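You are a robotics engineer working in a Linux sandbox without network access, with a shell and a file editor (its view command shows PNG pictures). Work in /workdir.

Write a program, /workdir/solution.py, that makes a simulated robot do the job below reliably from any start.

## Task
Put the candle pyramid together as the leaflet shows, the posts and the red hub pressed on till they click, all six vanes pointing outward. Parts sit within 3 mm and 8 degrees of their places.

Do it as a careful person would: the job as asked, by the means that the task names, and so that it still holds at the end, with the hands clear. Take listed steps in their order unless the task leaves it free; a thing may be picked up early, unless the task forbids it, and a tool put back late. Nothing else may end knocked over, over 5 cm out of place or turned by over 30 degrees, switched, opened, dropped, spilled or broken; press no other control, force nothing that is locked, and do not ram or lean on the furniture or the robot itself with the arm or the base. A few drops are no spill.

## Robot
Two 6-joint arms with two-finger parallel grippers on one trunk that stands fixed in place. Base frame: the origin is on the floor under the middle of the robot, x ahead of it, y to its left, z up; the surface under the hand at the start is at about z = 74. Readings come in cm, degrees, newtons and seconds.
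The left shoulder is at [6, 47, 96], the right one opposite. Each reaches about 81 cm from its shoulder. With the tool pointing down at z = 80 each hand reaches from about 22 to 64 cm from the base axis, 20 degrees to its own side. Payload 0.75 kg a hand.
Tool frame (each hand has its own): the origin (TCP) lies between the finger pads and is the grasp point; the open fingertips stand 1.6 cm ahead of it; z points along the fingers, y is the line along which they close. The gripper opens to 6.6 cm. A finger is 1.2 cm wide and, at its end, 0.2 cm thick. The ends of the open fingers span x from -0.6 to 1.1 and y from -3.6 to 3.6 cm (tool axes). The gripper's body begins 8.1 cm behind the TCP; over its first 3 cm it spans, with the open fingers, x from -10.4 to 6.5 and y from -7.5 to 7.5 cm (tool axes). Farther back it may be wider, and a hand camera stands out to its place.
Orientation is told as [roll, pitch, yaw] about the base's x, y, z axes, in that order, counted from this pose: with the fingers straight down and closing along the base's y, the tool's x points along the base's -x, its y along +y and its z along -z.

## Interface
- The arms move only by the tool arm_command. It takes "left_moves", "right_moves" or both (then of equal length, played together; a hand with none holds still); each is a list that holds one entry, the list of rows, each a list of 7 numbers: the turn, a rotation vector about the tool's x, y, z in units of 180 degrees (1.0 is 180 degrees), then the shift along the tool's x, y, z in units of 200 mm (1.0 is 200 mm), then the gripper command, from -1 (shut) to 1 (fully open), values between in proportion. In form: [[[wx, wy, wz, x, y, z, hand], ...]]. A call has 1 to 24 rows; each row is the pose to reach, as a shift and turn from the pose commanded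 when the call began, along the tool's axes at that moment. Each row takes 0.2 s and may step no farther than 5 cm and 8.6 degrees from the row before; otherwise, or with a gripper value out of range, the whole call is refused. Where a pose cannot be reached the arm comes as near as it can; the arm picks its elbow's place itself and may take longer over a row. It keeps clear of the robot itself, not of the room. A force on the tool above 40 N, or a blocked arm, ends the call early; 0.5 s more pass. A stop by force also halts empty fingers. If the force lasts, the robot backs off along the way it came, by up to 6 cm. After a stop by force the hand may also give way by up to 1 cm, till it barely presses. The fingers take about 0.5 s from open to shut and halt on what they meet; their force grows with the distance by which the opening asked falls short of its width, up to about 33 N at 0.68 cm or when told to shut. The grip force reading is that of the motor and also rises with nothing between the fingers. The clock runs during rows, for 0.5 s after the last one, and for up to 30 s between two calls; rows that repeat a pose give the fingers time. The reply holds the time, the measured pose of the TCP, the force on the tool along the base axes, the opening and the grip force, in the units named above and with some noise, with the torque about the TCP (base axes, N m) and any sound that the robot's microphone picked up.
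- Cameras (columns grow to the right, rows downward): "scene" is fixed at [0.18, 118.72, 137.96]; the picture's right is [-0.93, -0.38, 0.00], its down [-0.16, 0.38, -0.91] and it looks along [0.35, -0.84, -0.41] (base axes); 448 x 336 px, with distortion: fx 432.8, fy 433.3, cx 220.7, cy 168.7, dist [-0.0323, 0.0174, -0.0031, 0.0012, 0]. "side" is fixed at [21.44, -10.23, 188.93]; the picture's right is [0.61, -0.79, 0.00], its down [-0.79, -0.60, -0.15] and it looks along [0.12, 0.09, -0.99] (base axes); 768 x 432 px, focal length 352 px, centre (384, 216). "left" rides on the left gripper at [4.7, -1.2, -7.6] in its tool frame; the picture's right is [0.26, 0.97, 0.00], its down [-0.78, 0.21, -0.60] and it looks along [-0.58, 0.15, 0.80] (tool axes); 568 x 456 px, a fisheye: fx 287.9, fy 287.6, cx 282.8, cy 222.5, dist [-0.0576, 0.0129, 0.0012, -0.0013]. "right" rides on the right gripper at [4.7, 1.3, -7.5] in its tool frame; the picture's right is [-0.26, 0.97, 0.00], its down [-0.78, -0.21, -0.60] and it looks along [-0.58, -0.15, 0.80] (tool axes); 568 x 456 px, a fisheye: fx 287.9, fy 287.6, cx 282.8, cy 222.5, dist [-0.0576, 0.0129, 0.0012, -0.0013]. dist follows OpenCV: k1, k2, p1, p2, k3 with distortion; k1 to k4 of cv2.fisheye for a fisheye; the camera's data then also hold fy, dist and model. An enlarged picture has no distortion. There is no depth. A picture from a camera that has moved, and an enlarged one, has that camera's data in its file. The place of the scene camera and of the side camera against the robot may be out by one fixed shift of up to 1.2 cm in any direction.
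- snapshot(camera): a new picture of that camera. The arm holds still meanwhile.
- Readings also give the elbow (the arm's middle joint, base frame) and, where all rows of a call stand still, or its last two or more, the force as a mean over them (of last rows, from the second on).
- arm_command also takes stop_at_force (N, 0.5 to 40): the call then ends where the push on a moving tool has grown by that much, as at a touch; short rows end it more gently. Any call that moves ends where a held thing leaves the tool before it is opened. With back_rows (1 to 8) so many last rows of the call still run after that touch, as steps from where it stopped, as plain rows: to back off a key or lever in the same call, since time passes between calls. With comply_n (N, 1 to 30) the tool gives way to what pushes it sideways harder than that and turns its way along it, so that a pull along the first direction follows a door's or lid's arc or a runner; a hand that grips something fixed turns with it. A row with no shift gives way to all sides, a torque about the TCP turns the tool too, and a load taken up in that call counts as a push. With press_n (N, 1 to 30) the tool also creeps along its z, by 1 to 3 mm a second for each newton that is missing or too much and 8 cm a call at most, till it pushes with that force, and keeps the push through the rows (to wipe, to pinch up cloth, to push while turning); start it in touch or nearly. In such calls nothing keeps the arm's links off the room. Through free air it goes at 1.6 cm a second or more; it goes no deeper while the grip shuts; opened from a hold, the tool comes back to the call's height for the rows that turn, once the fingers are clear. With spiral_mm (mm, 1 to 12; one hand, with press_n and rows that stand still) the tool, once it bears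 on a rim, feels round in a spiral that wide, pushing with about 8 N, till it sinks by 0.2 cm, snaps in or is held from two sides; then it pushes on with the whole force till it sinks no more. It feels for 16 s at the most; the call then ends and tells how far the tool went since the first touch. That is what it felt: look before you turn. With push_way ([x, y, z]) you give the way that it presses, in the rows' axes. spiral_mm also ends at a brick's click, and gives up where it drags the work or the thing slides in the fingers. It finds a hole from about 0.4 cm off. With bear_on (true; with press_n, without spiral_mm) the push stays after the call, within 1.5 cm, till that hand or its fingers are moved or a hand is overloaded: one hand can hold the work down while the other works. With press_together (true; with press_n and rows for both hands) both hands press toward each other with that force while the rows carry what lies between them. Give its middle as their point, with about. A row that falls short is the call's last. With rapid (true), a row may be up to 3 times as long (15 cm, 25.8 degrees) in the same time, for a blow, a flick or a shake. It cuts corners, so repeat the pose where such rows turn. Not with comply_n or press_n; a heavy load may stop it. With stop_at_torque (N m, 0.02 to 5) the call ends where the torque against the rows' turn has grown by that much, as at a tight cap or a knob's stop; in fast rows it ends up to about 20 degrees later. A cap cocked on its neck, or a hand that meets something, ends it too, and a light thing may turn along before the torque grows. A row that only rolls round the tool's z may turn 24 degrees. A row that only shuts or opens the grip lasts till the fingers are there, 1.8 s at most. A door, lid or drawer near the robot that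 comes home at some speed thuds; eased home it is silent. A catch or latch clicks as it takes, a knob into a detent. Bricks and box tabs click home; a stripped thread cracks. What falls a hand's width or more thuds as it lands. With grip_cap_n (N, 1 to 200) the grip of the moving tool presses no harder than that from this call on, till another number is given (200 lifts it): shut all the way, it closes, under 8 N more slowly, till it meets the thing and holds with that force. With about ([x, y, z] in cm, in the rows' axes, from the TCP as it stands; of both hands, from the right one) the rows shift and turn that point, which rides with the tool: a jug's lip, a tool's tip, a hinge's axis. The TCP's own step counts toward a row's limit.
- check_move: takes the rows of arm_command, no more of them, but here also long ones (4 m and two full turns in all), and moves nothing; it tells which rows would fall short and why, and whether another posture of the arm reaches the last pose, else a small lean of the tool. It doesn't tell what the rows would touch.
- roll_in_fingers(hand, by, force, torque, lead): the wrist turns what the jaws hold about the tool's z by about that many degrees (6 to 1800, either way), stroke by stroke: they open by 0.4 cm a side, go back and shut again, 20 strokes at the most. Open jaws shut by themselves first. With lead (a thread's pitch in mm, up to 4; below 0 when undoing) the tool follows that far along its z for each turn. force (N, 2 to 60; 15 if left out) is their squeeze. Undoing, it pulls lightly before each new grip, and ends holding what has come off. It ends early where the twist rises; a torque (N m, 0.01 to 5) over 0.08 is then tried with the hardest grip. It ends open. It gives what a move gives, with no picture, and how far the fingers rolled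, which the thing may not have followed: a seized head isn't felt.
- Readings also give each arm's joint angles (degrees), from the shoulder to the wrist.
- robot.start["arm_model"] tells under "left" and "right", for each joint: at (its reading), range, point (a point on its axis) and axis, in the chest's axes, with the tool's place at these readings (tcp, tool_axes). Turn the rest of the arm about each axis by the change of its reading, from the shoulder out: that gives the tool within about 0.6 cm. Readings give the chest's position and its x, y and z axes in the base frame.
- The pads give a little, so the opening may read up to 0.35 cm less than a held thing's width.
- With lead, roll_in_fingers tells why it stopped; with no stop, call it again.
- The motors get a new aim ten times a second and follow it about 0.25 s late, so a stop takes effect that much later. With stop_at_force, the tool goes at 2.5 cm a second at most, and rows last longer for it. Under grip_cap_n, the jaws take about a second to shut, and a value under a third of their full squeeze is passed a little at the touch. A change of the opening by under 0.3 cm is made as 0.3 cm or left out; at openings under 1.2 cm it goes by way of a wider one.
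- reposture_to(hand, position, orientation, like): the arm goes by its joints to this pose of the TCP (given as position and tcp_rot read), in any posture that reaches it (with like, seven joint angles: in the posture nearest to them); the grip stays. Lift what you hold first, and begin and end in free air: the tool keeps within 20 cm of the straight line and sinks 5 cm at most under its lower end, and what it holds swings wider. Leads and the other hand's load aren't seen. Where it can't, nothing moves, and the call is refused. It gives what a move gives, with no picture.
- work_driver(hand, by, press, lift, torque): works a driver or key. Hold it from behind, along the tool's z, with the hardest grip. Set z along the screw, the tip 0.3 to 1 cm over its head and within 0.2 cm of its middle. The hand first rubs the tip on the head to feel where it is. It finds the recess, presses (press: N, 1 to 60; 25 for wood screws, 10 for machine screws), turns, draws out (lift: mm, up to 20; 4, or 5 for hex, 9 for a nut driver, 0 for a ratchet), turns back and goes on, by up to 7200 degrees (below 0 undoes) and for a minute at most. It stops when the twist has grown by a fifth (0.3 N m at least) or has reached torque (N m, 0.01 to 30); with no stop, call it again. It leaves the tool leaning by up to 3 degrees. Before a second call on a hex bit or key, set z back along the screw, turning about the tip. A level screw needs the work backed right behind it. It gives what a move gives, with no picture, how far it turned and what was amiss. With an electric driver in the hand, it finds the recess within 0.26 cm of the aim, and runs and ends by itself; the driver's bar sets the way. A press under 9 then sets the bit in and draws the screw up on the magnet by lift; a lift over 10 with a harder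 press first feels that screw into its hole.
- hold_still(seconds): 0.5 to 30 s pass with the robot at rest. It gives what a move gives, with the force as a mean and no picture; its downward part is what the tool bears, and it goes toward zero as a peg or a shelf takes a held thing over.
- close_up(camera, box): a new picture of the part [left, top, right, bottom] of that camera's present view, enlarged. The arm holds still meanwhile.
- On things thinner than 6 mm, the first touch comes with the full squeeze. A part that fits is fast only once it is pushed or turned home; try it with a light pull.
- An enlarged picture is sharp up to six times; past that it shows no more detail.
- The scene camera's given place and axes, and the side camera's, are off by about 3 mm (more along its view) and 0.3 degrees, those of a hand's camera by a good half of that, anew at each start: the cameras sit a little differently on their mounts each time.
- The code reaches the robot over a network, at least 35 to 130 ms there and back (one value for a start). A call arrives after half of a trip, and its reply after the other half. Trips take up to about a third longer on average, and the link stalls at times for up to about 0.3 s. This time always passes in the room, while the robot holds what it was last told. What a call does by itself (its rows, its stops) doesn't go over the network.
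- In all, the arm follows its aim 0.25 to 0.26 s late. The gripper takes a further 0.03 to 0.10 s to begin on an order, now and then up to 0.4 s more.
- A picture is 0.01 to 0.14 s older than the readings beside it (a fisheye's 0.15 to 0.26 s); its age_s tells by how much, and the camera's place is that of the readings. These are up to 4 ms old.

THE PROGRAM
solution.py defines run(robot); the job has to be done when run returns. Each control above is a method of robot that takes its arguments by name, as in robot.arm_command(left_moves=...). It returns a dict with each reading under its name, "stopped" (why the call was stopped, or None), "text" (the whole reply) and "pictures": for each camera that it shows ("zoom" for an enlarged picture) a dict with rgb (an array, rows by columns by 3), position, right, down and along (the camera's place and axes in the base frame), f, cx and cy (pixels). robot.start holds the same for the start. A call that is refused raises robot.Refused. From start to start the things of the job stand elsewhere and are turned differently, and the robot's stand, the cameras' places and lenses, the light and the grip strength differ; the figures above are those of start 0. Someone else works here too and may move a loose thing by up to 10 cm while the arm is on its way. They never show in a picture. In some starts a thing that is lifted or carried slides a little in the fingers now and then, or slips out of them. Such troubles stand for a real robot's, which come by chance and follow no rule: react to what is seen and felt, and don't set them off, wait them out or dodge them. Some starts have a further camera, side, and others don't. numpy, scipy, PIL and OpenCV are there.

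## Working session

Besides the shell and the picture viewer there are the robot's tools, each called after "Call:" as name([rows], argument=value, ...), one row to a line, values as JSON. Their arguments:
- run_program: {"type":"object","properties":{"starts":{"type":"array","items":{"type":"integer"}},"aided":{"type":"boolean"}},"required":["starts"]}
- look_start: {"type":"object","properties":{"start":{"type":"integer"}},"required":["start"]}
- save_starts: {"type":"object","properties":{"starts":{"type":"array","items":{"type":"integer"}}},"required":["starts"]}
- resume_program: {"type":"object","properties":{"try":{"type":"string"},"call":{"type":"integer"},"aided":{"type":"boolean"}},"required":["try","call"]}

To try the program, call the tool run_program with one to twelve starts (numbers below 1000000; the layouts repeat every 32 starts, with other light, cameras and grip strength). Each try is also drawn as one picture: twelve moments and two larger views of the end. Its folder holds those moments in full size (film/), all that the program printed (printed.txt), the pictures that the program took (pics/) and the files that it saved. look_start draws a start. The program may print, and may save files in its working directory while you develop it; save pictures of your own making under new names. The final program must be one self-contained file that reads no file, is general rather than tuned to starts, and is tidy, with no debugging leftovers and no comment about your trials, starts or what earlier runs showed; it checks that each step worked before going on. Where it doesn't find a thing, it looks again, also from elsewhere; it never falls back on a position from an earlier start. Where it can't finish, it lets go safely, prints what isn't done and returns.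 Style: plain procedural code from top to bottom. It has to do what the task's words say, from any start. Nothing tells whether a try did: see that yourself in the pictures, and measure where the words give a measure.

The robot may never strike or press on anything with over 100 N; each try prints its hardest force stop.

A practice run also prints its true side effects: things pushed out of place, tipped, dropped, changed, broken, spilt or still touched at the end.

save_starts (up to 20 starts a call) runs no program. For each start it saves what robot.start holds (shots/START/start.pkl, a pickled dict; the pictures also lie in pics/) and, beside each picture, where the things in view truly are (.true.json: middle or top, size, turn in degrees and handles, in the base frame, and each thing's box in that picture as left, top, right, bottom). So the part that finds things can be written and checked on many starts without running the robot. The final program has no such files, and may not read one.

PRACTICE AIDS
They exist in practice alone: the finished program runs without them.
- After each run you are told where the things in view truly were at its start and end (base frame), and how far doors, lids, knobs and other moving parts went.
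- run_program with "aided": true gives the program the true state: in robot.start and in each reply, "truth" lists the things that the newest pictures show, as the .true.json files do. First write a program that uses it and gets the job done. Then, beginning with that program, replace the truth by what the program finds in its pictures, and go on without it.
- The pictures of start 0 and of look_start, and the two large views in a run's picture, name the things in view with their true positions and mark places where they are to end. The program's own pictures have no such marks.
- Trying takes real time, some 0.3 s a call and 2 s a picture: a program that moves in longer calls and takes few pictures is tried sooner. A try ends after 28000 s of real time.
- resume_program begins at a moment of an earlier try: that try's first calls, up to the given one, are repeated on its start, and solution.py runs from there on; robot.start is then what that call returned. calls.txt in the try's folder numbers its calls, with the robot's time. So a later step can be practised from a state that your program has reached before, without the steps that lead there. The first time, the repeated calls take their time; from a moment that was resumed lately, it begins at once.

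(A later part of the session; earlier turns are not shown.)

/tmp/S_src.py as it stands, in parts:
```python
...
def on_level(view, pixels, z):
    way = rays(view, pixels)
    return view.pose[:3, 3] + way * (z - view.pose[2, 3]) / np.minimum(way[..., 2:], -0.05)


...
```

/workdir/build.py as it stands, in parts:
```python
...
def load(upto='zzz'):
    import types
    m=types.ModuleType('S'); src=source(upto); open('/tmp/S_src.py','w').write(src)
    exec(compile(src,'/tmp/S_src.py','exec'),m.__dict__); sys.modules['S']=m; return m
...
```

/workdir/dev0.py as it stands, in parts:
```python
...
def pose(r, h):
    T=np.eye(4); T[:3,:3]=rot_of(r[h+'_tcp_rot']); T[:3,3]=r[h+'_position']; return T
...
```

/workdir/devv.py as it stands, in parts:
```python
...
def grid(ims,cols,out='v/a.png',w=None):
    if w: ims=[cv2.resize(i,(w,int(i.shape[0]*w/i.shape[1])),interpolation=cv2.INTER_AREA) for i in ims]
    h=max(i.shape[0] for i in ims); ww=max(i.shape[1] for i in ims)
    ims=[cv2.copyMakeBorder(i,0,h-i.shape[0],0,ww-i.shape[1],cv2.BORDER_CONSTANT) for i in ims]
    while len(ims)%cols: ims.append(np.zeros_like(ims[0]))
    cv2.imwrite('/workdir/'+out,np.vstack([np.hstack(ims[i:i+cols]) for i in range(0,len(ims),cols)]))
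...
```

```bash
cd /workdir && cat src/e_move.py src/f_calib.py devv.py build.py py; cat v/parts.py; cat v/exp6.py
```

```text
# ------------------------------------------------------------- moving an arm

FULL_OPENING = 6.6
SAG = np.array([0.0, 0.17, 0.16, 0.2, 0.2, 0.0])
DRAG = np.array([0.25, 0.55, 0.3, 0.1, 0.1, 0.1])


def new_arm(robot, side):
    arm = Record(robot=robot, side=side, shoulder=np.array(robot.start["arm_model"][side]["point"][1])
                 + robot.start["chest position"], lens=robot.start["pictures"][side], offsets=np.zeros(6),
                 signs=np.array([-1, 1, 1, -1, 1, -1]) if side == "left" else np.ones(6),
                 aim=None, span=FULL_OPENING, load=None)
    take_reading(arm, robot.start)
    arm.given_mount = inv(arm.read) @ camera_pose(arm.lens)
    arm.mount = arm.given_mount
    return arm


def camera_pose(picture):
    u, _, v = np.linalg.svd(np.stack([picture["right"], picture["down"], picture["along"]], 1))
    return frame(picture["position"], u @ v)


def corrected(arm, T, q, offsets):
    """Where the tool truly is when it reads T at the joint angles q."""
    return links(arm.shoulder, q + offsets)[2] @ inv(links(arm.shoulder, q)[2]) @ T


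def take_reading(arm, reply):
    side = arm.side
    R = Rotation.from_euler("xyz", reply[side + "_tcp_rot"], degrees=True).as_matrix() @ DOWN
    arm.read = frame(reply[side + "_position"], R)
    arm.joints = np.delete(reply[side + "_joint angles"], 2) * arm.signs
    arm.pose = corrected(arm, arm.read, arm.joints, arm.offsets)
    arm.q = nearest_posture(arm, arm.pose, arm.joints + arm.offsets)
    if arm.q is None or abs(arm.q - arm.joints - arm.offsets).max() > 1:
        arm.q = arm.joints + arm.offsets
    arm.opening, arm.force = reply[side + "_opening"], np.array(reply[side + "_force"])
    arm.reply = reply


def nearest_posture(arm, T, like):
    return min(postures(arm.shoulder, T), key=lambda q: abs(q - like).max(), default=None)


def torques(arm, q, point, force):
    """The joint torques (N m) of a force at a point of the hand."""
    elbow, wrist, _, axes = links(arm.shoulder, q)
    levers = point - np.array([arm.shoulder, arm.shoulder, elbow, wrist, wrist, wrist])
    return (axes * np.cross(levers, force)).sum(1) / 100


def sag(arm, q):
    """How far the arm's weight turns each joint past its command."""
    elbow, wrist, T, _ = links(arm.shoulder, q)
    weight = torques(arm, q, apply(T, [-1, 0, -12]), -9 * EZ)
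    weight[:3] += torques(arm, q, (elbow + wrist) / 2, -7 * EZ)[:3]
    weight[:2] += torques(arm, q, (arm.shoulder + elbow) / 2, -8 * EZ)[:2]
    return SAG * weight


def grip_value(span):
    return float(np.clip(2 * span / FULL_OPENING - 1, -1, 1))


def anchor(arm, q=None):
    """Gives the arm a command in absolute terms, so that the commanded pose is known."""
    q = arm.q if q is None else q
    arm.aim = q - arm.offsets - sag(arm, q)
    T = links(arm.shoulder, arm.aim)[2]
    angles = Rotation.from_matrix(T[:3, :3] @ DOWN).as_euler("xyz", degrees=True)
    reply = arm.robot.reposture_to(hand=arm.side, position=T[:3, 3].tolist(), orientation=angles.tolist(),
                                   like=np.insert(arm.aim * arm.signs, 2, 0.0).tolist())
    take_reading(arm, reply)
    if reply["stopped"]:
        arm.aim = None


def send(arm, aims, span=None, **options):
    """Plays commanded joint angles, one row each. Returns why it stopped, or None."""
    arm.span = arm.span if span is None else span
    while aims:
        back, rows = inv(links(arm.shoulder, arm.aim)[2]), []
        for aim in aims[:24]:
            step = back @ links(arm.shoulder, aim)[2]
            row = np.r_[turn_of(step) / 180, step[:3, 3] / 20]
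            if rows and norm(row[:3] - rows[-1][:3]) * 180 > 8.5:
                break
            rows.append([*row.tolist(), grip_value(arm.span)])
        reply = arm.robot.arm_command(**{arm.side + "_moves": [rows]}, **options)
        take_reading(arm, reply)
        arm.aim, aims = aims[len(rows) - 1], aims[len(rows):]
        if reply["stopped"]:
            arm.aim = None
            return reply["stopped"]
    return None


def spread(arm, aims, pace):
    """The commands with rows put in between, so that no row goes farther than the pace."""
    rows, last = [], arm.aim
    for aim in aims:
        shares = np.linspace(0, 1, int(abs(aim - last).max() / 3) + 2)
        poses = [links(arm.shoulder, last + share * (aim - last))[2] for share in shares]
        lengths = np.cumsum([0] + [max(norm(B[:3, 3] - A[:3, 3]) / pace, norm(turn_of(inv(A) @ B)) / 7.6,
                                       abs(aim - last).max() * shares[1] / 10, 1e-9)
                                   for A, B in zip(poses, poses[1:])])
        marks = np.linspace(0, lengths[-1], int(lengths[-1]) + 2)[1:]
        rows += [last + share * (aim - last) for share in np.interp(marks, lengths, shares)]
        last = aim
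    return rows


def follow(arm, path, pace=3.5, rest=0, span=None, **options):
    """Moves through true joint angles, allowing for sag and friction."""
    if arm.aim is None:
        anchor(arm)
    aims, last, drag = [], arm.q, np.zeros(6)
    for q in path:
        drag = np.clip(drag + 4 * (q - last), -DRAG, DRAG)
        aims.append(q - arm.offsets - sag(arm, q) + drag)
        last = q
    rows = spread(arm, aims, pace)
    return send(arm, rows + rows[-1:] * rest, span, **options)


def straight_path(arm, start, T, step=1.5):
    """Joint angles along the straight way from the posture start to T, or None."""
    A = links(arm.shoulder, start)[2]
    count = int(max(norm(T[:3, 3] - A[:3, 3]) / step, norm(turn_of(inv(A) @ T)) / (3 * step))) + 1
    path = [start]
    for k in range(count):
        q = nearest_posture(arm, between(A, T, (k + 1) / count), path[-1])
        if q is None or abs(q - path[-1]).max() > 40:
            return None
        path.append(q)
    return path[1:]


def set_fingers(arm, span, rows=3, **options):
    if arm.aim is None:
        anchor(arm)
    return send(arm, [arm.aim] * rows, span, **options)


# --------------------------------------------------------------- taking pictures

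def fisheye_pixels(lens, local):
    off = np.hypot(local[:, 0], local[:, 1])
    theta = np.arctan2(off, local[:, 2])
    bent = theta * (1 + sum(k * theta ** (2 * n + 2) for n, k in enumerate(lens["dist"])))
    return local[:, :2] * (bent / np.maximum(off, 1e-9))[:, None] * [lens["f"], lens["fy"]] + [lens["cx"], lens["cy"]]


def look(arm, points=None, margin=18):
    """An enlarged picture from the hand's camera that takes in the points."""
    size = np.array(arm.lens["rgb"].shape[1::-1])
    middle, half = np.array([size[0] / 2, 160]), 150
    if points is not None:
        pixels = fisheye_pixels(arm.lens, apply(inv(arm.pose @ arm.mount), np.atleast_2d(points)))
        low, high = (np.clip(p, [70, 0], size - [70, 60]) for p in (pixels.min(0) - margin, pixels.max(0) + margin))
        middle, half = (low + high) / 2, np.clip((high - low).max() / 2, 40, 165)
    middle = np.clip(middle, half, size - half)
    box = np.r_[middle - half, middle + half].round().astype(int)
    picture = arm.robot.close_up(camera=arm.side, box=box.tolist())["pictures"]["zoom"]
    view = view_of(picture, np.eye(4))
    view.arm, view.joints, view.opening = arm, arm.joints, arm.opening
    view.read = camera_pose(picture) @ inv(arm.given_mount)
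    locate(view)
    return view


def locate(view):
    view.tool = corrected(view.arm, view.read, view.joints, view.arm.offsets)
    view.pose = view.tool @ view.arm.mount


# ---------------------------------------------------------------- calibration

def calibrate(world):
    """Finds the joints' offsets, the cameras' seats and the base's place from all sightings of the base."""
    arms = list(world.arms.values())

    def unpack(x):
        mounts = [nudged(a.given_mount, x[12 * k + 6:12 * k + 12], a.given_mount[:3, 3]) for k, a in enumerate(arms)]
        return [x[0:6], x[12:18]], mounts, frame(x[24:27], turn(x[27] * EZ))

    def misses(x, sightings):
        offsets, mounts, base = unpack(x)
        rows = []
        for s in sightings:
            k = arms.index(s.arm)
            T = links(s.arm.shoulder, s.joints + offsets[k])[2] @ s.tail @ mounts[k] @ s.base
            rows.append(s.weight @ np.r_[turn_of(base @ inv(T)), base[:3, 3] - T[:3, 3]])
        return np.array(rows)

    spread_of = np.r_[np.tile([1.5, 0.4, 0.5, 3, 3, 4, 0.2, 0.2, 0.2, 0.15, 0.15, 0.15], 2), 50, 50, 0.3, 100]
    usual = np.r_[np.zeros(24), world.base[:2, 3], TABLE_HEIGHT + BASE_TOP, bearing_of(world.base[:3, 0])]
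    x = np.r_[world.tuning, world.base[:3, 3], usual[27]]
    for _ in range(3):
        miss = misses(x, world.sightings)
        J = np.stack([(misses(x + 0.01 * e, world.sightings) - miss) / 0.01 for e in np.eye(28)], -1)
        trust = 1 / (1 + (miss ** 2).sum(1) / max(30, 4 * np.median((miss ** 2).sum(1))))
        H = np.einsum("s,sik,sil->kl", trust, J, J) + np.diag(spread_of ** -2.0)
        x = x - np.linalg.solve(H, np.einsum("s,sik,si->k", trust, J, miss) + (x - usual) / spread_of ** 2)
    world.tuning = x[:24]
    offsets, mounts, world.base = unpack(x)
    world.table = world.base[2, 3] - BASE_TOP
    for arm, offset, mount in zip(arms, offsets, mounts):
        arm.offsets, arm.mount = offset, mount
        take_reading(arm, arm.reply)
    return np.sqrt((misses(x, world.sightings) ** 2).mean(1))


def note_base(world, view, found):
    """Keeps a fit of the base for the calibration."""
    scatter = inv(found.info / 4 + 1e-6 * np.eye(6)) + np.diag([0.06, 0.06, 0.06, 0.02, 0.02, 0.02]) ** 2
    tail = inv(links(view.arm.shoulder, view.joints)[2]) @ view.read
    world.sightings.append(Record(arm=view.arm, joints=view.joints, tail=tail, base=inv(view.pose) @ found.pose,
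                                  weight=np.linalg.cholesky(inv(scatter)).T))
import sys; sys.path.insert(0,'/workdir')
import build; S=build.load()
from S import *
import pickle,time
np.set_printoptions(precision=2,suppress=True,linewidth=170)
def campose(p):
    R=np.stack([p['right'],p['down'],p['along']],1); u,_,v=np.linalg.svd(R); return frame(p['position'],u@v)
def draw(view,items,scale=1):
    im=np.clip(view.rgb,0,255).astype(np.uint8)[:,:,::-1].copy()
    if scale!=1: im=cv2.resize(im,None,fx=scale,fy=scale,interpolation=cv2.INTER_CUBIC)
    for it in items:
        E=seen_edges(view,it[0],it[1],most=2000)
        for p,k in zip(E.pixels,E.kinds):
            u,v=((p+0.5)*scale-0.5).round().astype(int); im[v,u]=it[2] if len(it)>2 else [(255,0,255),(255,255,0),(0,255,0)][k]
    return im
def grid(ims,cols,out='v/a.png',w=None):
    if w: ims=[cv2.resize(i,(w,int(i.shape[0]*w/i.shape[1])),interpolation=cv2.INTER_AREA) for i in ims]
    h=max(i.shape[0] for i in ims); ww=max(i.shape[1] for i in ims)
    ims=[cv2.copyMakeBorder(i,0,h-i.shape[0],0,ww-i.shape[1],cv2.BORDER_CONSTANT) for i in ims]
    while len(ims)%cols: ims.append(np.zeros_like(ims[0]))
    cv2.imwrite('/workdir/'+out,np.vstack([np.hstack(ims[i:i+cols]) for i in range(0,len(ims),cols)]))
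def refine_params(make,p,free,items,rounds=2,reach=4,slack=(20,20,20,5,5,5),sig=0.3):
    """items: list of [views, T]; Gauss-Newton on shape parameters and poses together"""
    p=dict(p); p0=dict(p)
    for it in range(rounds):
        M=make(**p); Ms=[make(**{**p,k:p[k]+1e-4}) for k in free]
        H=np.diag([1/(sig*(30 if k.startswith('deg') else 1))**2 for k in free]); g=H@np.array([p0[k]-p[k] for k in free]); sc=[]
        for item in items:
            views,T=item[:2]; sl=item[2] if len(item)>2 else slack
            r=fit(views,M,T,sl,reaches=(reach,reach,3)); item[1]=T=r.pose; sc.append(r.score)
            A=np.zeros((len(free)+6,)*2); b=np.zeros(len(free)+6)
            for view in views:
                E=seen_edges(view,M,T,most=3000); off,st=match_edges(view,E,reach); eye=apply(inv(T),view.pose[:3,3])
                J=pixel_jacobian(view,apply(T,E.points),E.normals,T[:3,3]); base=outline(M,eye); cols=[]
                for m in Ms:
                    o=outline(m,eye)
                    if len(o)!=len(base):
                        from scipy.spatial import cKDTree
                        d,i=cKDTree(o[:,:3]).query(E.points); P=np.where((d<2e-3)[:,None],o[i,:3],E.points)
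                    else: P=o[E.index,:3]
                    cols.append(((project(view,apply(T,P))-E.pixels)*E.normals).sum(1)/1e-4)
                J=np.hstack([np.array(cols).T,J]); w=st/(1+(off/(reach/2))**2)**2/4
                A+=J.T@(J*w[:,None]); b+=J.T@(w*off)
            n=len(free); A[n:,n:]+=np.diag(1/np.array(sl,float)**2); K=A[:n,n:]@inv(A[n:,n:])
            H+=A[:n,:n]-K@A[n:,:n]; g+=b[:n]-K@b[n:]
        d=np.linalg.solve(H,g)
        for k,x in zip(free,d): p[k]+=x
    sd=np.sqrt(np.diag(inv(H)))
    print('score %.2f min %.2f'%(np.mean(sc),min(sc)),' '.join('%s=%.3f(%.3f)'%(k,p[k],s) for k,s in zip(free,sd)))
    return p
import glob,sys
def source(upto='zzz'):
    fs=sorted(glob.glob('/workdir/src/*.py'),key=lambda f:f.split('/')[-1].split('_')[0])
    return ''.join(open(f).read() for f in fs if f.split('/')[-1]<upto)
def load(upto='zzz'):
    import types
    m=types.ModuleType('S'); src=source(upto); open('/tmp/S_src.py','w').write(src)
    exec(compile(src,'/tmp/S_src.py','exec'),m.__dict__); sys.modules['S']=m; return m
if __name__=='__main__':
    src=source()
    for f in sys.argv[1:]: src+='\n\n'+open(f).read()
    open('/workdir/solution.py','w').write(src); print(len(src.splitlines()),'lines')
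#!/bin/bash
cd /workdir; OMP_NUM_THREADS=1 OPENBLAS_NUM_THREADS=1 PYTHONPATH=$PYTHONPATH:/workdir:/workdir/v exec python3 "$@"
from cal0 import *
import inspect
W=fake_world(0); tun,W.base=pickle.load(open('v/cal.pkl','rb'))[0]
for k,a in enumerate(W.arms.values()): a.offsets=tun[12*k:12*k+6]; a.mount=nudged(a.given_mount,tun[12*k+6:12*k+12],a.given_mount[:3,3])
l1=pickle.load(open('v/log1.pkl','rb')); V={}
for i,(n,cam,p,r) in enumerate(l1):
    if 'model' in p or i<2: continue
    V[i]=mkview(W.arms[cam],p,r[cam]) if cam in W.arms else view_of(p,camera_pose(p))
l6,_=pickle.load(open('v/log6.pkl','rb')); U={}; HP={}
for i,(n,s,v,ps) in enumerate(l6):
    v.arm=W.arms[s]; v.rgb=v.rgb.astype(np.float32); locate(v); U[i]=v; HP[i]=ps
def defaults(f): return {k:v.default for k,v in inspect.signature(f).parameters.items()}
def mktree(pr=0.3,pl=1.0,pt=0.15,pc=0.2,tr=0.8,th=0.8,r1=1.35,z1=0.95,r2=0.95,z2=2.55,r3=1.12,z3=2.7,r4=0.68,z4=4.0,r5=0.84,z5=4.15,r0=1.3,rt=0.05):
    return joined(turned([(0,-pl),(pt,-pl),(pr,-pl+pc),(pr,0),(tr,0),(tr,th)],'wood'),turned([(tr,th),(r0,th),(r1,z1),(r2,z2),(r3,z3),(r4,z4),(r5,z5),(rt,5.8),(0,5.8)],'green'))
def mkpost(pr=0.32,pl=1.4,pt=0.18,pc=0.3,R=0.9,H=13.4,z1=1.8,rn=0.58,zn=2.7,rb=0.75,zb=3.8,tl=1.3,b0=0.75,b1=1.1):
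    return joined(turned([(0,-pl),(pt,-pl),(pr,-pl+pc),(pr,0),(R,0),(R,b0)],'wood'),turned([(R,b0),(R+.01,b0),(R+.01,b1),(R,b1)],'red',(1,2)),turned([(R,b1),(R,z1),(rn,zn),(rb,zb),(rb,H-zb),(rn,H-zn),(R,H-z1),(R,H-b1)],'wood'),
      turned([(R,H-b1),(R+.01,H-b1),(R+.01,H-b0),(R,H-b0)],'red',(1,2)),turned([(R,H-b0),(R,H),(pr,H),(pr,H+tl-pc),(pt,H+tl),(0,H+tl)],'wood',(1,)))
def mktt(pr=0.3,pl=1.4,pt=0.18,pc=0.25,cr=1.2,ch=0.3,R=5.0,th=1.2,e=0.1,hr=3.4,hs=0.35,sr=0.7,sh=3.0,ar=0.25,gz=15.3,gr=0.42,gh=0.3,top=16.8):
    z=ch+th
    return joined(turned([(0,-pl),(pt,-pl),(pr,-pl+pc),(pr,0),(cr,0),(cr,ch)],'brass'),turned([(cr,ch),(R-e,ch),(R,ch+e),(R,z-e),(R-e,z),(0,z)],'white'),around(round_hole(hs,z),hr,3),turned([(sr,z),(sr,z+sh),(ar,z+sh)],'wood',(1,)),
      turned([(ar,z+sh),(ar,z+gz)],'steel'),turned([(ar,z+gz),(gr,z+gz),(gr,z+gz+gh),(ar,z+gz+gh)],'brass'),turned([(ar,z+gz+gh),(ar,z+top-0.25),(0.13,z+top),(0,z+top)],'steel'))
def mkcandle(r=0.68,h=5.8,rt=0.15,ht=6.7,c=0.1):
    return turned([(0,0),(r-c,0),(r,c),(r,h),(rt,ht),(0,ht)],'red')
def mkhub(R=4.5,th=1.2,e=0.1,hr=3.4,hw=0.75,cr=1.0,cz=1.7,nr=0.45,nz=2.1,br=0.62,bz=2.7,tz=3.4):
    return joined(turned([(0,0),(R-e,0),(R,e),(R,th-e),(R-e,th),(0,th)],'red',(3,)),around(square_hole(hw,th),hr,6),turned([(cr,th),(cr,th+cz),(nr,th+nz),(br,th+bz),(0.08,th+tz),(0,th+tz)],'brass'))
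def mkcrown(th=1.0,L=8.3,w0=1.2,w1=1.0,c=0.3,hr=7.2,hs=0.38,br=1.2,bz=2.6,bh=0.5):
    arm=joined(slab([(0,-w0),(L-c,-w1),(L,-w1+c),(L,w1-c),(L-c,w1),(0,w0)],0,th,'brown'),placed(round_hole(hs,th),frame([hr,0,0])))
    return joined(around(arm,0,3),turned([(br,th),(br,bz),(0,bz)],'brown',(1,)),round_hole(bh,bz))
def mkvane(pw=0.68,pl=1.1,bx=1.2,by=1.2,bz=1.8,sz=1.2,sr=0.26,se=2.0,degp=35.,degr=0.,x0=1.3,x1=8.4,w0=0.55,w1=2.05,c=0.45,t=0.12):
    F=frame([0,0,sz],turn(degr*EY)@turn(degp*EX))
    blade=slab([(x0,-w0),(x1-c,-w1),(x1-0.3*c,-w1+0.3*c),(x1,-w1+c),(x1,w1-c),(x1-0.3*c,w1-0.3*c),(x1-c,w1),(x0,w0)],-t,t,'wood')
    stem=placed(turned([(sr,bx/2),(sr,se),(0,se)],'wood'),spin(90*EY))
    return joined(slab(oblong(pw,pw),-pl,0,'wood',False,0.05),slab(oblong(bx,by),0,bz,'wood',False,0.12),placed(joined(blade,stem),F))
def start_fit(v,M,T,yaws=(0,),sl=(4,4,30,1,1,1),reach=2.5):
    best=None
    for y in yaws:
        T1=slide(v,M,T@spin(y*EZ),reach); f=fit([v],M,T1,sl,reaches=(20,14,10,8,6,5))
        if best is None or f.score>best.score: best=f
    return [[v],best.pose,sl]
def job(name,make,items,fixed=(),n=3,**init):
    p={**defaults(make),**init}; M=make(**p); items=[start_fit(v,M,*a) for v,*a in items]
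    for i in range(n): p=refine_params(make,p,[k for k in p if k not in fixed],items,reach=[12,8,5,4][i],sig=0.15) if i==n-1 else quiet(make,p,fixed,items,[12,8,5,4][i])
    print(name,[it[1][:3,3].round(1).tolist() for it in items]); M=make(**p)
    return [draw(it[0][0],[(M,it[1])]) for it in items],items,p
def quiet(make,p,fixed,items,reach):
    import io,contextlib
    with contextlib.redirect_stdout(io.StringIO()): return refine_params(make,p,[k for k in p if k not in fixed],items,reach=reach,sig=0.15)
def held(i,side,dz): return frame(HP[i][side][0][:3,3]+[0,0,dz])
if __name__=='__main__':
    ims=[]; what=sys.argv[1:]
    if 'tree' in what: ims+=job('tree',mktree,[(V[23],frame([29.5,32.2,75])),(V[12],frame([29.5,32.2,75])),(U[0],frame([29.5,32.2,75])),(U[3],held(3,'left',-3))],('r1',),4)[0]
    if 'post' in what: ims+=job('post',mkpost,[(V[25],frame([36,41.7,75.8])),(V[26],frame([36,41.7,75.8])),(V[11],frame([36,41.7,75.8])),(U[6],held(6,'left',-10.2))],('R',),4)[0]
    if 'tt' in what: ims+=job('tt',mktt,[(V[15],frame([55,23.2,75.8]),(0,30,60,90)),(V[9],frame([55,23.2,75.8]),(0,30,60,90)),(V[3],frame([55,23.2,75.8]),(0,30,60,90)),(U[12],held(12,'left',-11.2)),(U[11],held(11,'left',-11.2),(0,30,60,90))],('R',),4)[0]
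    if 'candle' in what: ims+=job('candle',mkcandle,[(V[31],frame([33.5,-37.3,74])),(U[15],held(15,'right',-5)),(U[16],held(16,'right',-5))],(),4)[0]
    if 'hub' in what: ims+=job('hub',mkhub,[(V[29],frame([29,-15,74]),(0,15,30,45)),(V[5],frame([29,-15,74]),(0,15,30,45)),(V[13],frame([29,-15,74]),(0,15,30,45))],(),4)[0]
    if 'crown' in what: ims+=job('crown',mkcrown,[(V[k],frame([54.3,40.5,74],turn(-38*EZ)),(0,30,60,90)) for k in (19,4,10)],('hr',),4)[0]
    grid(ims,4,w=470)
np.set_printoptions(precision=2,suppress=True,linewidth=170)
def run(robot):
    import pickle
    L,R=new_arm(robot,'left'),new_arm(robot,'right'); log=[]; mv=[]
    L.offsets=np.array([1.21,-0.04,0.02,-2.35,1.07,0.07]); R.offsets=np.array([-0.8,-0.32,0.41,2.77,-0.95,-1.64])
    for a in (L,R): take_reading(a,robot.start); anchor(a)
    def go(a,T,pace=3.5,line=True,**k):
        q0=a.q; p=straight_path(a,a.q,T,3.0 if pace>2 else 1.0) if line else None
        if p is None:
            if line: print('no line')
            q=max(postures(a.shoulder,T),key=lambda q:q[4]); p=[q]
        s=follow(a,p,pace,**k); 
        if s: print('stopped',s)
        else: mv.append((a.side,q0,p[-2] if len(p)>1 else q0,p[-1],a.aim,a.q,a.offsets))
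    def settle(a,T):
        for i in range(3):
            e=T[:3,3]-a.pose[:3,3]
            if norm(e)<0.12: break
            q=nearest_posture(a,T,a.q); d=q-a.q; send(a,[a.aim+d])
        print('settled',i,a.pose[:3,3]-T[:3,3])
    def shot(a,name,pts=None,m=18):
        v=look(a,pts,m); v.maps={}; v.arm=None; v.rgb=v.rgb.astype(np.uint8); log.append((name,a.side,v,{b.side:(b.pose,b.opening) for b in (L,R)}))
    def home(a): go(a,frame([30,52*(1 if a is L else -1),106],tool_turn(0,0)),line=False)
    def pick(a,p,tilt,head,span,roll=0,cap=200,up=10):
        T=frame(p,tool_turn(tilt,head,roll)); P=T@frame([0,0,-5])
        go(a,frame([*P[:2,3],104],T[:3,:3]),line=False,span=span); go(a,P); go(a,T,1.0); settle(a,T); shot(a,'pre',apply(T,[[0,0,0],[0,0,3]]),70)
        set_fingers(a,0,4,grip_cap_n=cap); print('opening',a.opening,a.reply[a.side+'_grasp_force']); go(a,shifted(T,up*EZ),1.5,rest=1); shot(a,'held',apply(a.pose,[[0,0,0],[0,0,3]]),90); return T
    def put(a,T):
        go(a,frame([*T[:2,3],104],T[:3,:3]),line=False); go(a,shifted(T,3*EZ)); go(a,shifted(T,0.5*EZ),1); set_fingers(a,5); go(a,frame([*T[:2,3],104],T[:3,:3]))
    def show(a,b,name,pts,tilt,head,z=104,dist=10,more=()):
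        T=frame([36,0,z],tool_turn(tilt,head)); go(a,T,line=False); sg=1 if b is R else -1
        for c,half,el in pts:
            c=a.pose[:3,3]+c*EZ; Rb=tool_turn(el,62*sg); go(b,frame(c-Rb@[1,0,dist],Rb),line=False,rest=2); shot(b,name,[c+half*EZ,c-half*EZ],25)
        home(b)
    home(R); home(L)
    T=pick(L,[29.5,32.2,78.0],30,-32,4.5); show(L,R,'tree',[(-0.5,3.5,55),(-3,1.5,65)],30,-60,dist=7); put(L,T)
    T=pick(L,[36,41.7,86],30,-10,3.5,up=12); show(L,R,'post',[(-9,2.5,55),(-4,8,55),(3,2.5,55)],30,-60,110,8); put(L,T)
    T=pick(L,[55,23.2,87],30,-25,4,up=10); show(L,R,'tt',[(-10,4,62),(-10,4,80),(-3,10,55)],30,-60,112,10); put(L,T)
    home(L)
    T=pick(R,[33.5,-37.3,79],20,10,3.5); show(R,L,'candle',[(-1.5,4,55)],20,60,dist=7); put(R,T)
    pickle.dump((log,mv),open('/workdir/v/log6.pkl','wb'))
```

View /workdir/v/a.png

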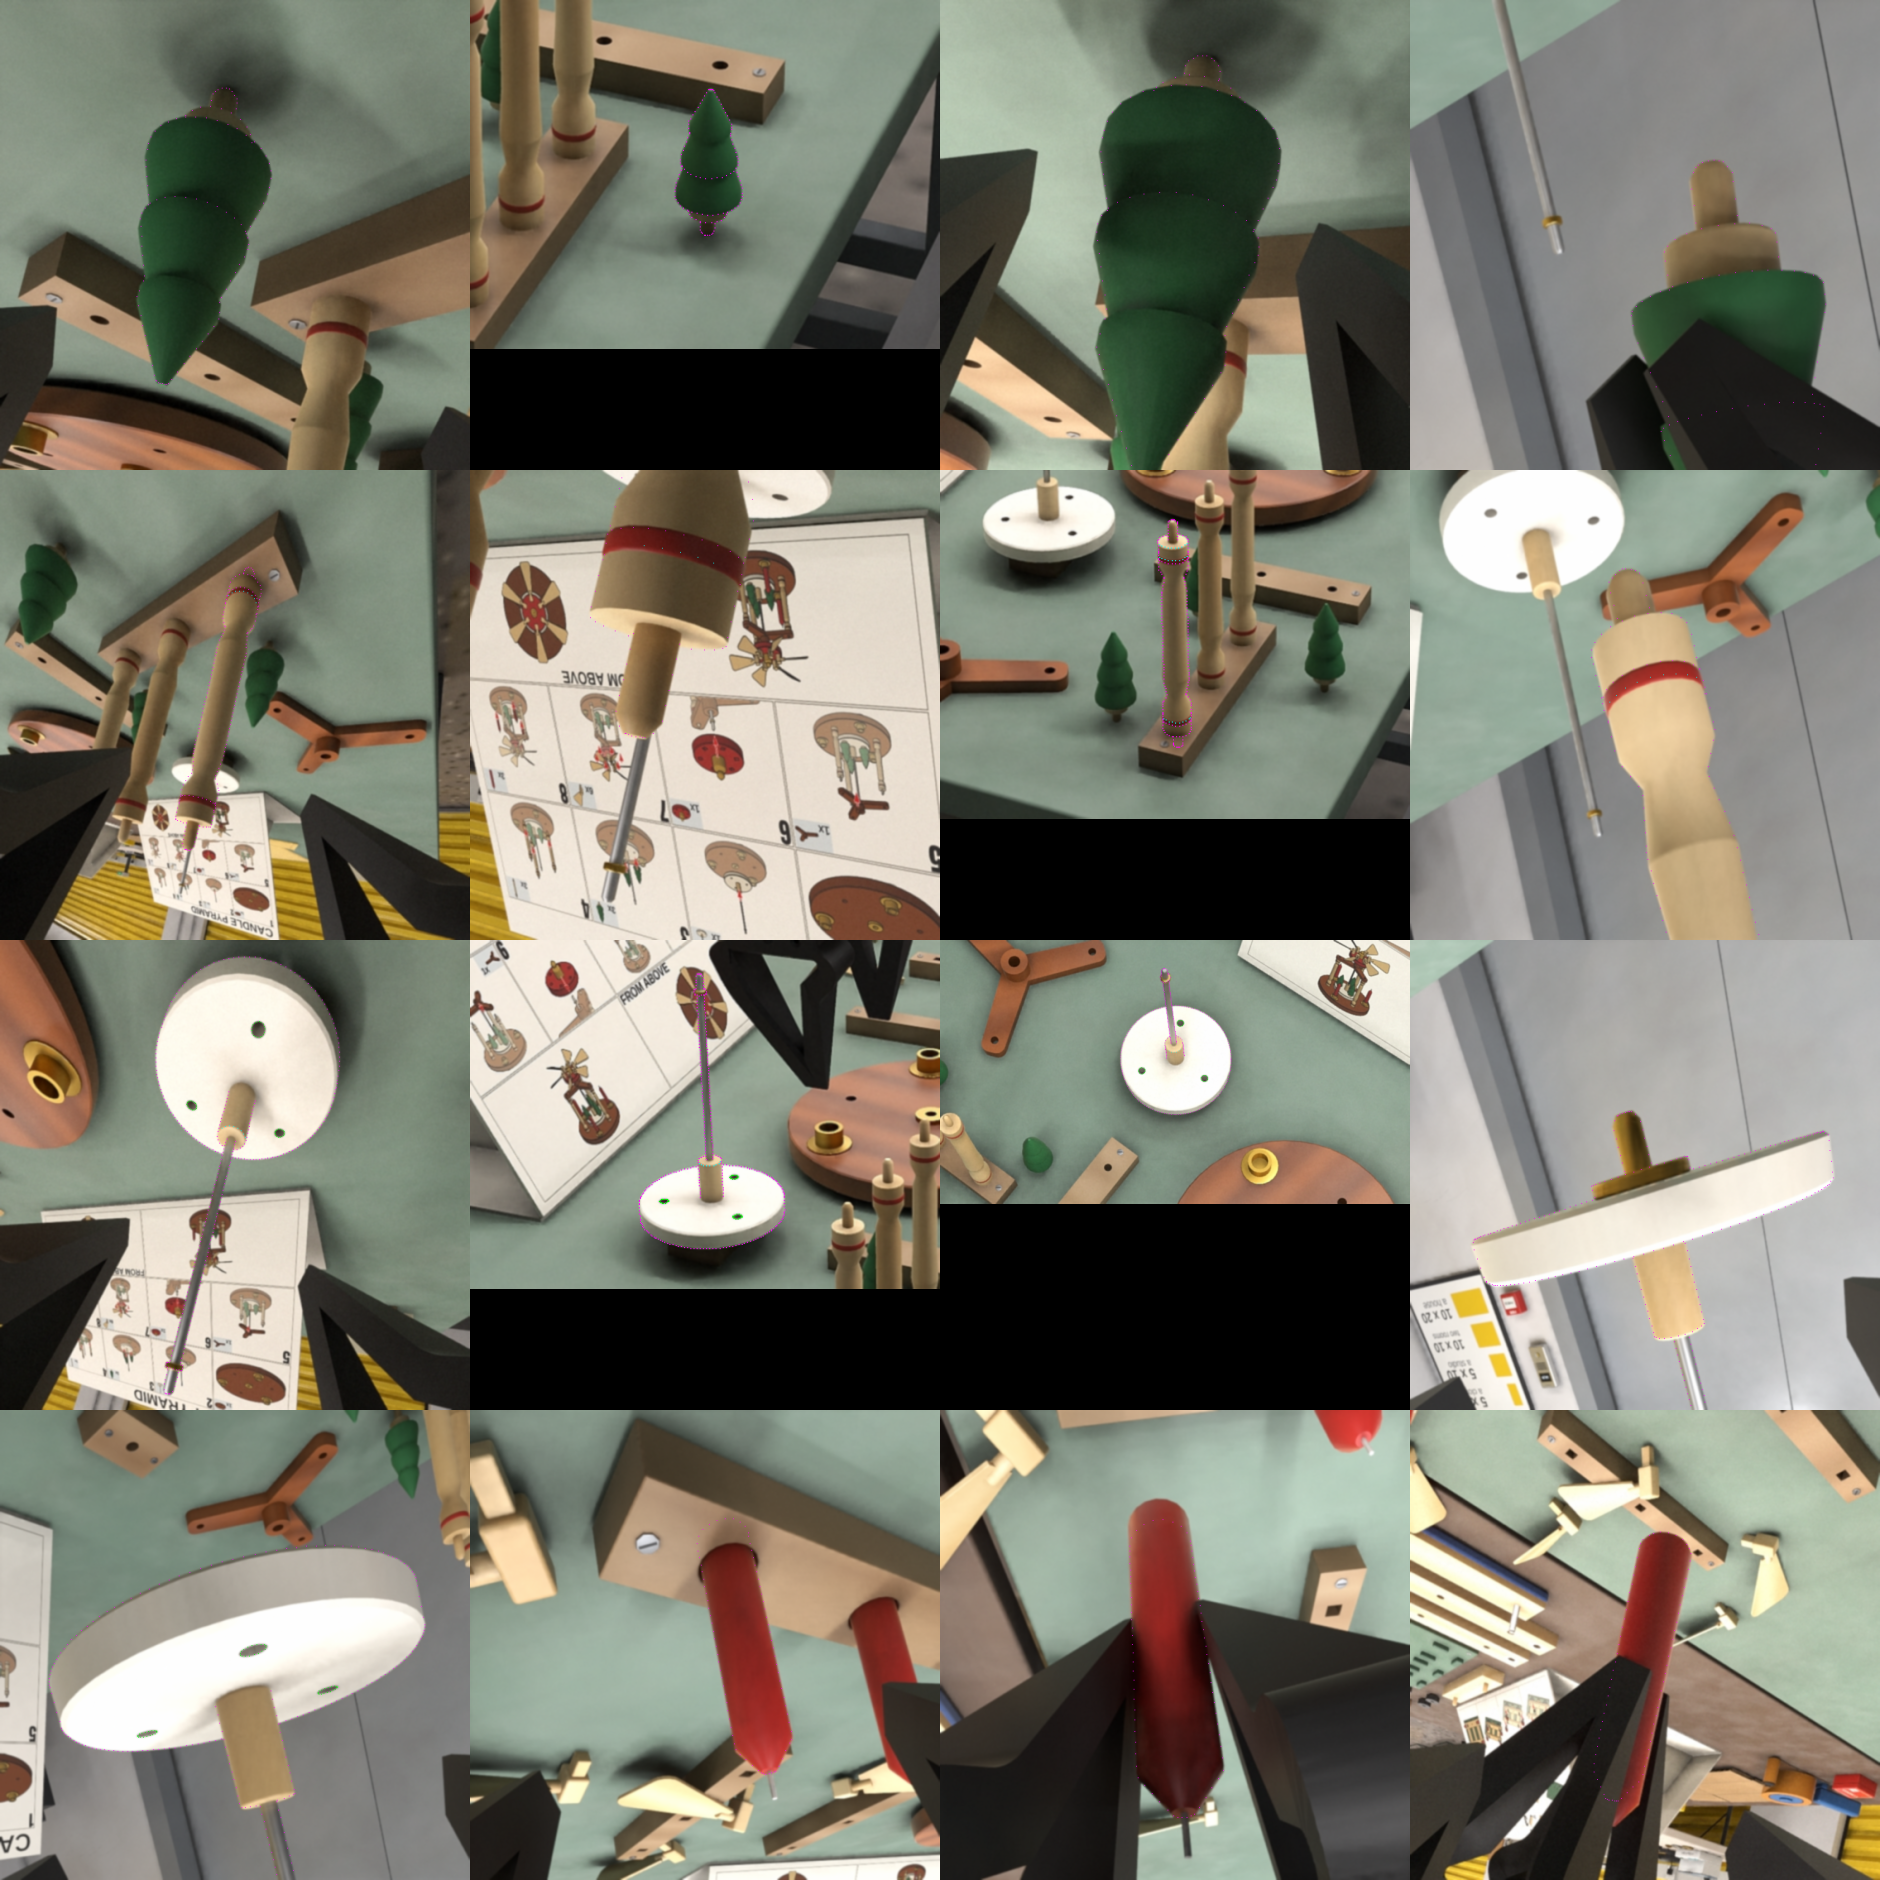

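View /workdir/start0/pics/000_side.png

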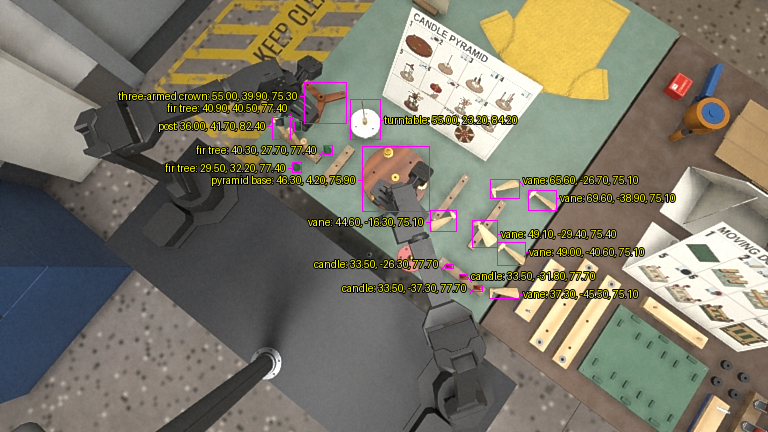

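```bash
cd /workdir && cat v/cal0.py v/fitbase.py | head -60; python3 -c "
import json
d=json.load(open('shots/0/pics/000_side.true.json'))
for t in (d if isinstance(d,list) else d['things']): print(t)
" | cut -c1-260
```

```text
from devv import *
from fitbase import mkbase
S.TABLE_HEIGHT=74; S.BASE_TOP=2.4
class FakeRobot: pass
def fake_world(start):
    r=FakeRobot(); r.start=pickle.load(open(f'shots/{start}/start.pkl','rb'))
    return Record(arms={s:new_arm(r,s) for s in ('left','right')},sightings=[],tuning=np.zeros(24))
def mkview(arm,z,r):
    take_reading(arm,r); v=view_of(z,np.eye(4)); v.arm,v.joints,v.opening=arm,arm.joints,arm.opening; v.read=camera_pose(z)@inv(arm.given_mount); locate(v); return v
if __name__=='__main__':
    import inspect
    p={k:v.default for k,v in inspect.signature(mkbase).parameters.items()}
    p.update(hr=7.2,cr=8.8,fh=0.2,co=1.07,ci=0.71,cz=1.5,wz=0.4,wh=0.345,ch=0.1)
    Ws=[]
    for st,n in ((0,463),(4,418),(2,525)):
        W=fake_world(st); B,log=pickle.load(open(f'v/log2_{n}.pkl','rb')); W.base=frame([*B['centre'][:2],76.4],turn(B['yaw']*EZ))
        W.views=[mkview(W.arms[h],z,r) for _,h,z,r,Tc in log]; Ws.append(W)
    for rnd in range(3):
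        M=mkbase(**p); items=[]
        for W in Ws:
            W.sightings=[]
            for v in W.views:
                locate(v); T=slide(v,M,W.base,4) if rnd==0 else W.base
                f=fit([v],M,T,(5,5,5,2,2,2),reaches=(20,14,10,8,5,3,2) if rnd==0 else (4,3,2,2)); note_base(W,v,f)
            e=calibrate(W); print(np.median(e).round(2),e.max().round(2),W.base[:3,3],W.tuning[:12],W.tuning[12:])
            for v in W.views: locate(v)
            items.append([W.views[::2],W.base])
        p=refine_params(mkbase,p,[k for k in p if k not in ('hr',)],items,reach=3)
    pickle.dump([(W.tuning,W.base) for W in Ws],open('v/cal.pkl','wb'))
from devv import *
def mkbase(R=11,th=1.8,ch=0.1,hr=7.2,hs=0.36,cr=9.0,fr=1.65,fh=0.15,co=1.02,ci=0.75,cz=1.6,wr=1.2,wz=0.3,wh=0.36):
    cup=joined(turned([(fr,0),(fr,fh),(co,fh),(co,cz),(ci,cz)],'brass',(3,)),round_hole(ci,cz))
    return joined(turned([(0,-th),(R-ch,-th),(R,-th+ch),(R,-ch),(R-ch,0),(0,0)],'brown'),around(round_hole(hs,0),hr,3),around(cup,cr,3,60),turned([(wr,0),(wr,wz),(0,wz)],'brass'),round_hole(wh,wz))
if __name__=='__main__':
    M=mkbase(); items=[]; meta=[]
    t=time.time()
    for n in (463,418,525):
        B,log=pickle.load(open(f'v/log2_{n}.pkl','rb'))
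        T0=frame([*B['centre'][:2],76.0],turn(B['yaw']*EZ))
        for _,h,z,r,Tc in log:
            v=view_of(z,campose(z)); T=slide(v,M,T0,4); f=fit([v],M,T,(5,5,5,2,2,2),reaches=(20,14,10,8,5,3,2))
            items.append([[v],f.pose]); meta.append((n,h,r,Tc,T0,f.score))
    print(time.time()-t, np.array([m[-1] for m in meta]))
    import inspect
    p={k:v.default for k,v in inspect.signature(mkbase).parameters.items()}
    for i in range(2): p=refine_params(mkbase,p,[k for k in p if k not in('R',)],items[::4],reach=5-i)
    M=mkbase(**p); out=[]
    for it,m in zip(items,meta):
        f=fit(it[0],M,it[1],(5,5,5,2,2,2),reaches=(8,5,3,2,2)); it[1]=f.pose
        out.append((*m[:5],f.score,it[0][0].pose,f.pose,f.info))
    print(np.array([o[5] for o in out]))
    pickle.dump(out,open('v/basefits.pkl','wb'))
    grid([draw(items[i][0][0],[(M,items[i][1])],1.5) for i in (22,33)],2)
{'name': 'pyramid base', 'centre': [46.3, 4.2, 75.9], 'size': [22.0, 22.0, 3.9], 'yaw': -7.0, 'tilt': 0, 'foot_top_z': [74.0, 77.9], 'box': [362, 146, 429, 211]}
{'name': 'turntable', 'centre': [55.0, 23.2, 84.2], 'size': [10.0, 10.0, 19.7], 'yaw': -90.0, 'tilt': 0, 'foot_top_z': [74.4, 94.1], 'box': [350, 99, 380, 139]}
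{'name': 'fir tree', 'centre': [29.5, 32.2, 77.4], 'size': [2.7, 2.7, 6.8], 'yaw': 118.0, 'tilt': 0, 'foot_top_z': [74.0, 80.8], 'box': [292, 162, 301, 172]}
{'name': 'candle', 'centre': [33.5, -26.3, 77.7], 'size': [1.4, 1.4, 7.3], 'yaw': -90.0, 'tilt': 0, 'foot_top_z': [74.0, 81.3], 'box': [445, 264, 453, 268]}
{'name': 'fir tree', 'centre': [40.9, 40.5, 77.4], 'size': [2.7, 2.7, 6.8], 'yaw': -98.0, 'tilt': 0, 'foot_top_z': [74.0, 80.8], 'box': [294, 121, 301, 131]}
{'name': 'candle', 'centre': [33.5, -31.8, 77.7], 'size': [1.4, 1.4, 7.3], 'yaw': -90.0, 'tilt': 0, 'foot_top_z': [74.0, 81.3], 'box': [459, 274, 467, 279]}
{'name': 'fir tree', 'centre': [40.3, 27.7, 77.4], 'size': [2.7, 2.7, 6.8], 'yaw': 133.0, 'tilt': 0, 'foot_top_z': [74.0, 80.8], 'box': [323, 145, 332, 154]}
{'name': 'candle', 'centre': [33.5, -37.3, 77.7], 'size': [1.4, 1.4, 7.3], 'yaw': -90.0, 'tilt': 0, 'foot_top_z': [74.0, 81.3], 'box': [473, 285, 482, 291]}
{'name': 'three-armed crown', 'centre': [55.0, 39.9, 75.3], 'size': [13.4, 15.4, 2.6], 'yaw': -38.0, 'tilt': 0, 'foot_top_z': [74.0, 76.6], 'box': [304, 82, 346, 123]}
{'name': 'vane', 'centre': [49.1, -29.4, 75.4], 'size': [9.0, 3.7, 3.6], 'yaw': -108.0, 'tilt': 33, 'foot_top_z': [72.6, 78.2], 'box': [472, 220, 497, 247]}
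{'name': 'vane', 'centre': [44.6, -16.3, 75.1], 'size': [9.0, 3.7, 3.6], 'yaw': 153.0, 'tilt': 78, 'foot_top_z': [72.6, 77.7], 'box': [430, 210, 456, 231]}
{'name': 'vane', 'centre': [49.0, -40.6, 75.1], 'size': [9.0, 3.7, 3.6], 'yaw': -92.0, 'tilt': 76, 'foot_top_z': [72.5, 77.6], 'box': [497, 242, 525, 265]}
{'name': 'vane', 'centre': [37.3, -45.5, 75.1], 'size': [9.0, 3.7, 3.6], 'yaw': -57.0, 'tilt': 76, 'foot_top_z': [72.5, 77.6], 'box': [489, 287, 519, 298]}
{'name': 'vane', 'centre': [65.6, -26.7, 75.1], 'size': [9.0, 3.7, 3.6], 'yaw': -35.0, 'tilt': 76, 'foot_top_z': [72.5, 77.6], 'box': [490, 179, 519, 198]}
{'name': 'vane', 'centre': [69.6, -38.9, 75.1], 'size': [9.0, 3.7, 3.6], 'yaw': -92.0, 'tilt': 76, 'foot_top_z': [72.5, 77.6], 'box': [528, 190, 556, 210]}
{'name': 'post', 'centre': [36.0, 41.7, 82.4], 'size': [1.8, 1.8, 16.1], 'yaw': -90.0, 'tilt': 0, 'foot_top_z': [74.4, 90.5], 'box': [272, 117, 290, 139]}
```

```bash
cd /workdir && ./py v/parts.py hub crown && cat > v/t1.py <<'E'
from parts import *
ims=[np.clip(V[k].rgb,0,255).astype(np.uint8)[:,:,::-1] for k in (33,35,37,39,41,6,7,29)]
grid(ims,4,'v/b.png',w=470)
for k in (33,35,37,39,41,6,7): print(k,V[k].pose[:3,3],V[k].pose[:3,2],V[k].f,on_level(V[k],V[k].size/2,75))
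E
./py v/t1.py
```

```text
score 0.72 min 0.50 R=4.298(0.025) th=1.411(0.021) e=0.124(0.011) hr=3.206(0.020) hw=0.706(0.012) cr=1.086(0.016) cz=1.579(0.035) nr=0.226(0.072) nz=2.242(0.056) br=0.656(0.019) bz=2.546(0.032) tz=3.122(0.028)
hub [[28.6, -15.3, 73.9], [29.2, -15.0, 74.1], [28.5, -16.0, 74.1]]
score 0.92 min 0.89 th=0.989(0.021) L=8.384(0.022) w0=1.329(0.010) w1=1.111(0.009) c=0.510(0.026) hs=0.337(0.010) br=1.248(0.013) bz=2.592(0.025) bh=0.524(0.011)
crown [[53.3, 41.3, 73.9], [54.2, 41.6, 74.5], [53.7, 40.9, 74.2]]
33 [ 33.59 -44.44  89.88] [ 0.6  -0.12 -0.79] 578.9 [ 36.11 -45.06  75.  ]
35 [ 45.38 -39.72  88.82] [ 0.59 -0.12 -0.8 ] 593.8 [ 47.98 -40.17  75.  ]
37 [ 36.8  -39.74  84.04] [ 0.95 -0.18 -0.26] 560.5 [ 45.93 -41.2   75.  ]
39 [ 45.85 -28.36  89.38] [ 0.59 -0.11 -0.8 ] 574.2 [ 47.93 -28.97  75.  ]
41 [ 38.32 -32.36  86.61] [ 0.94  0.17 -0.31] 537.1 [ 47.98 -30.34  75.  ]
6 [ 21.44 -10.23 188.93] [ 0.12  0.09 -0.99] 2109.3 [ 47.92 -34.74  75.  ]
7 [ 21.44 -10.23 188.93] [ 0.12  0.09 -0.99] 2109.3 [ 67.06 -32.7   75.  ]
```

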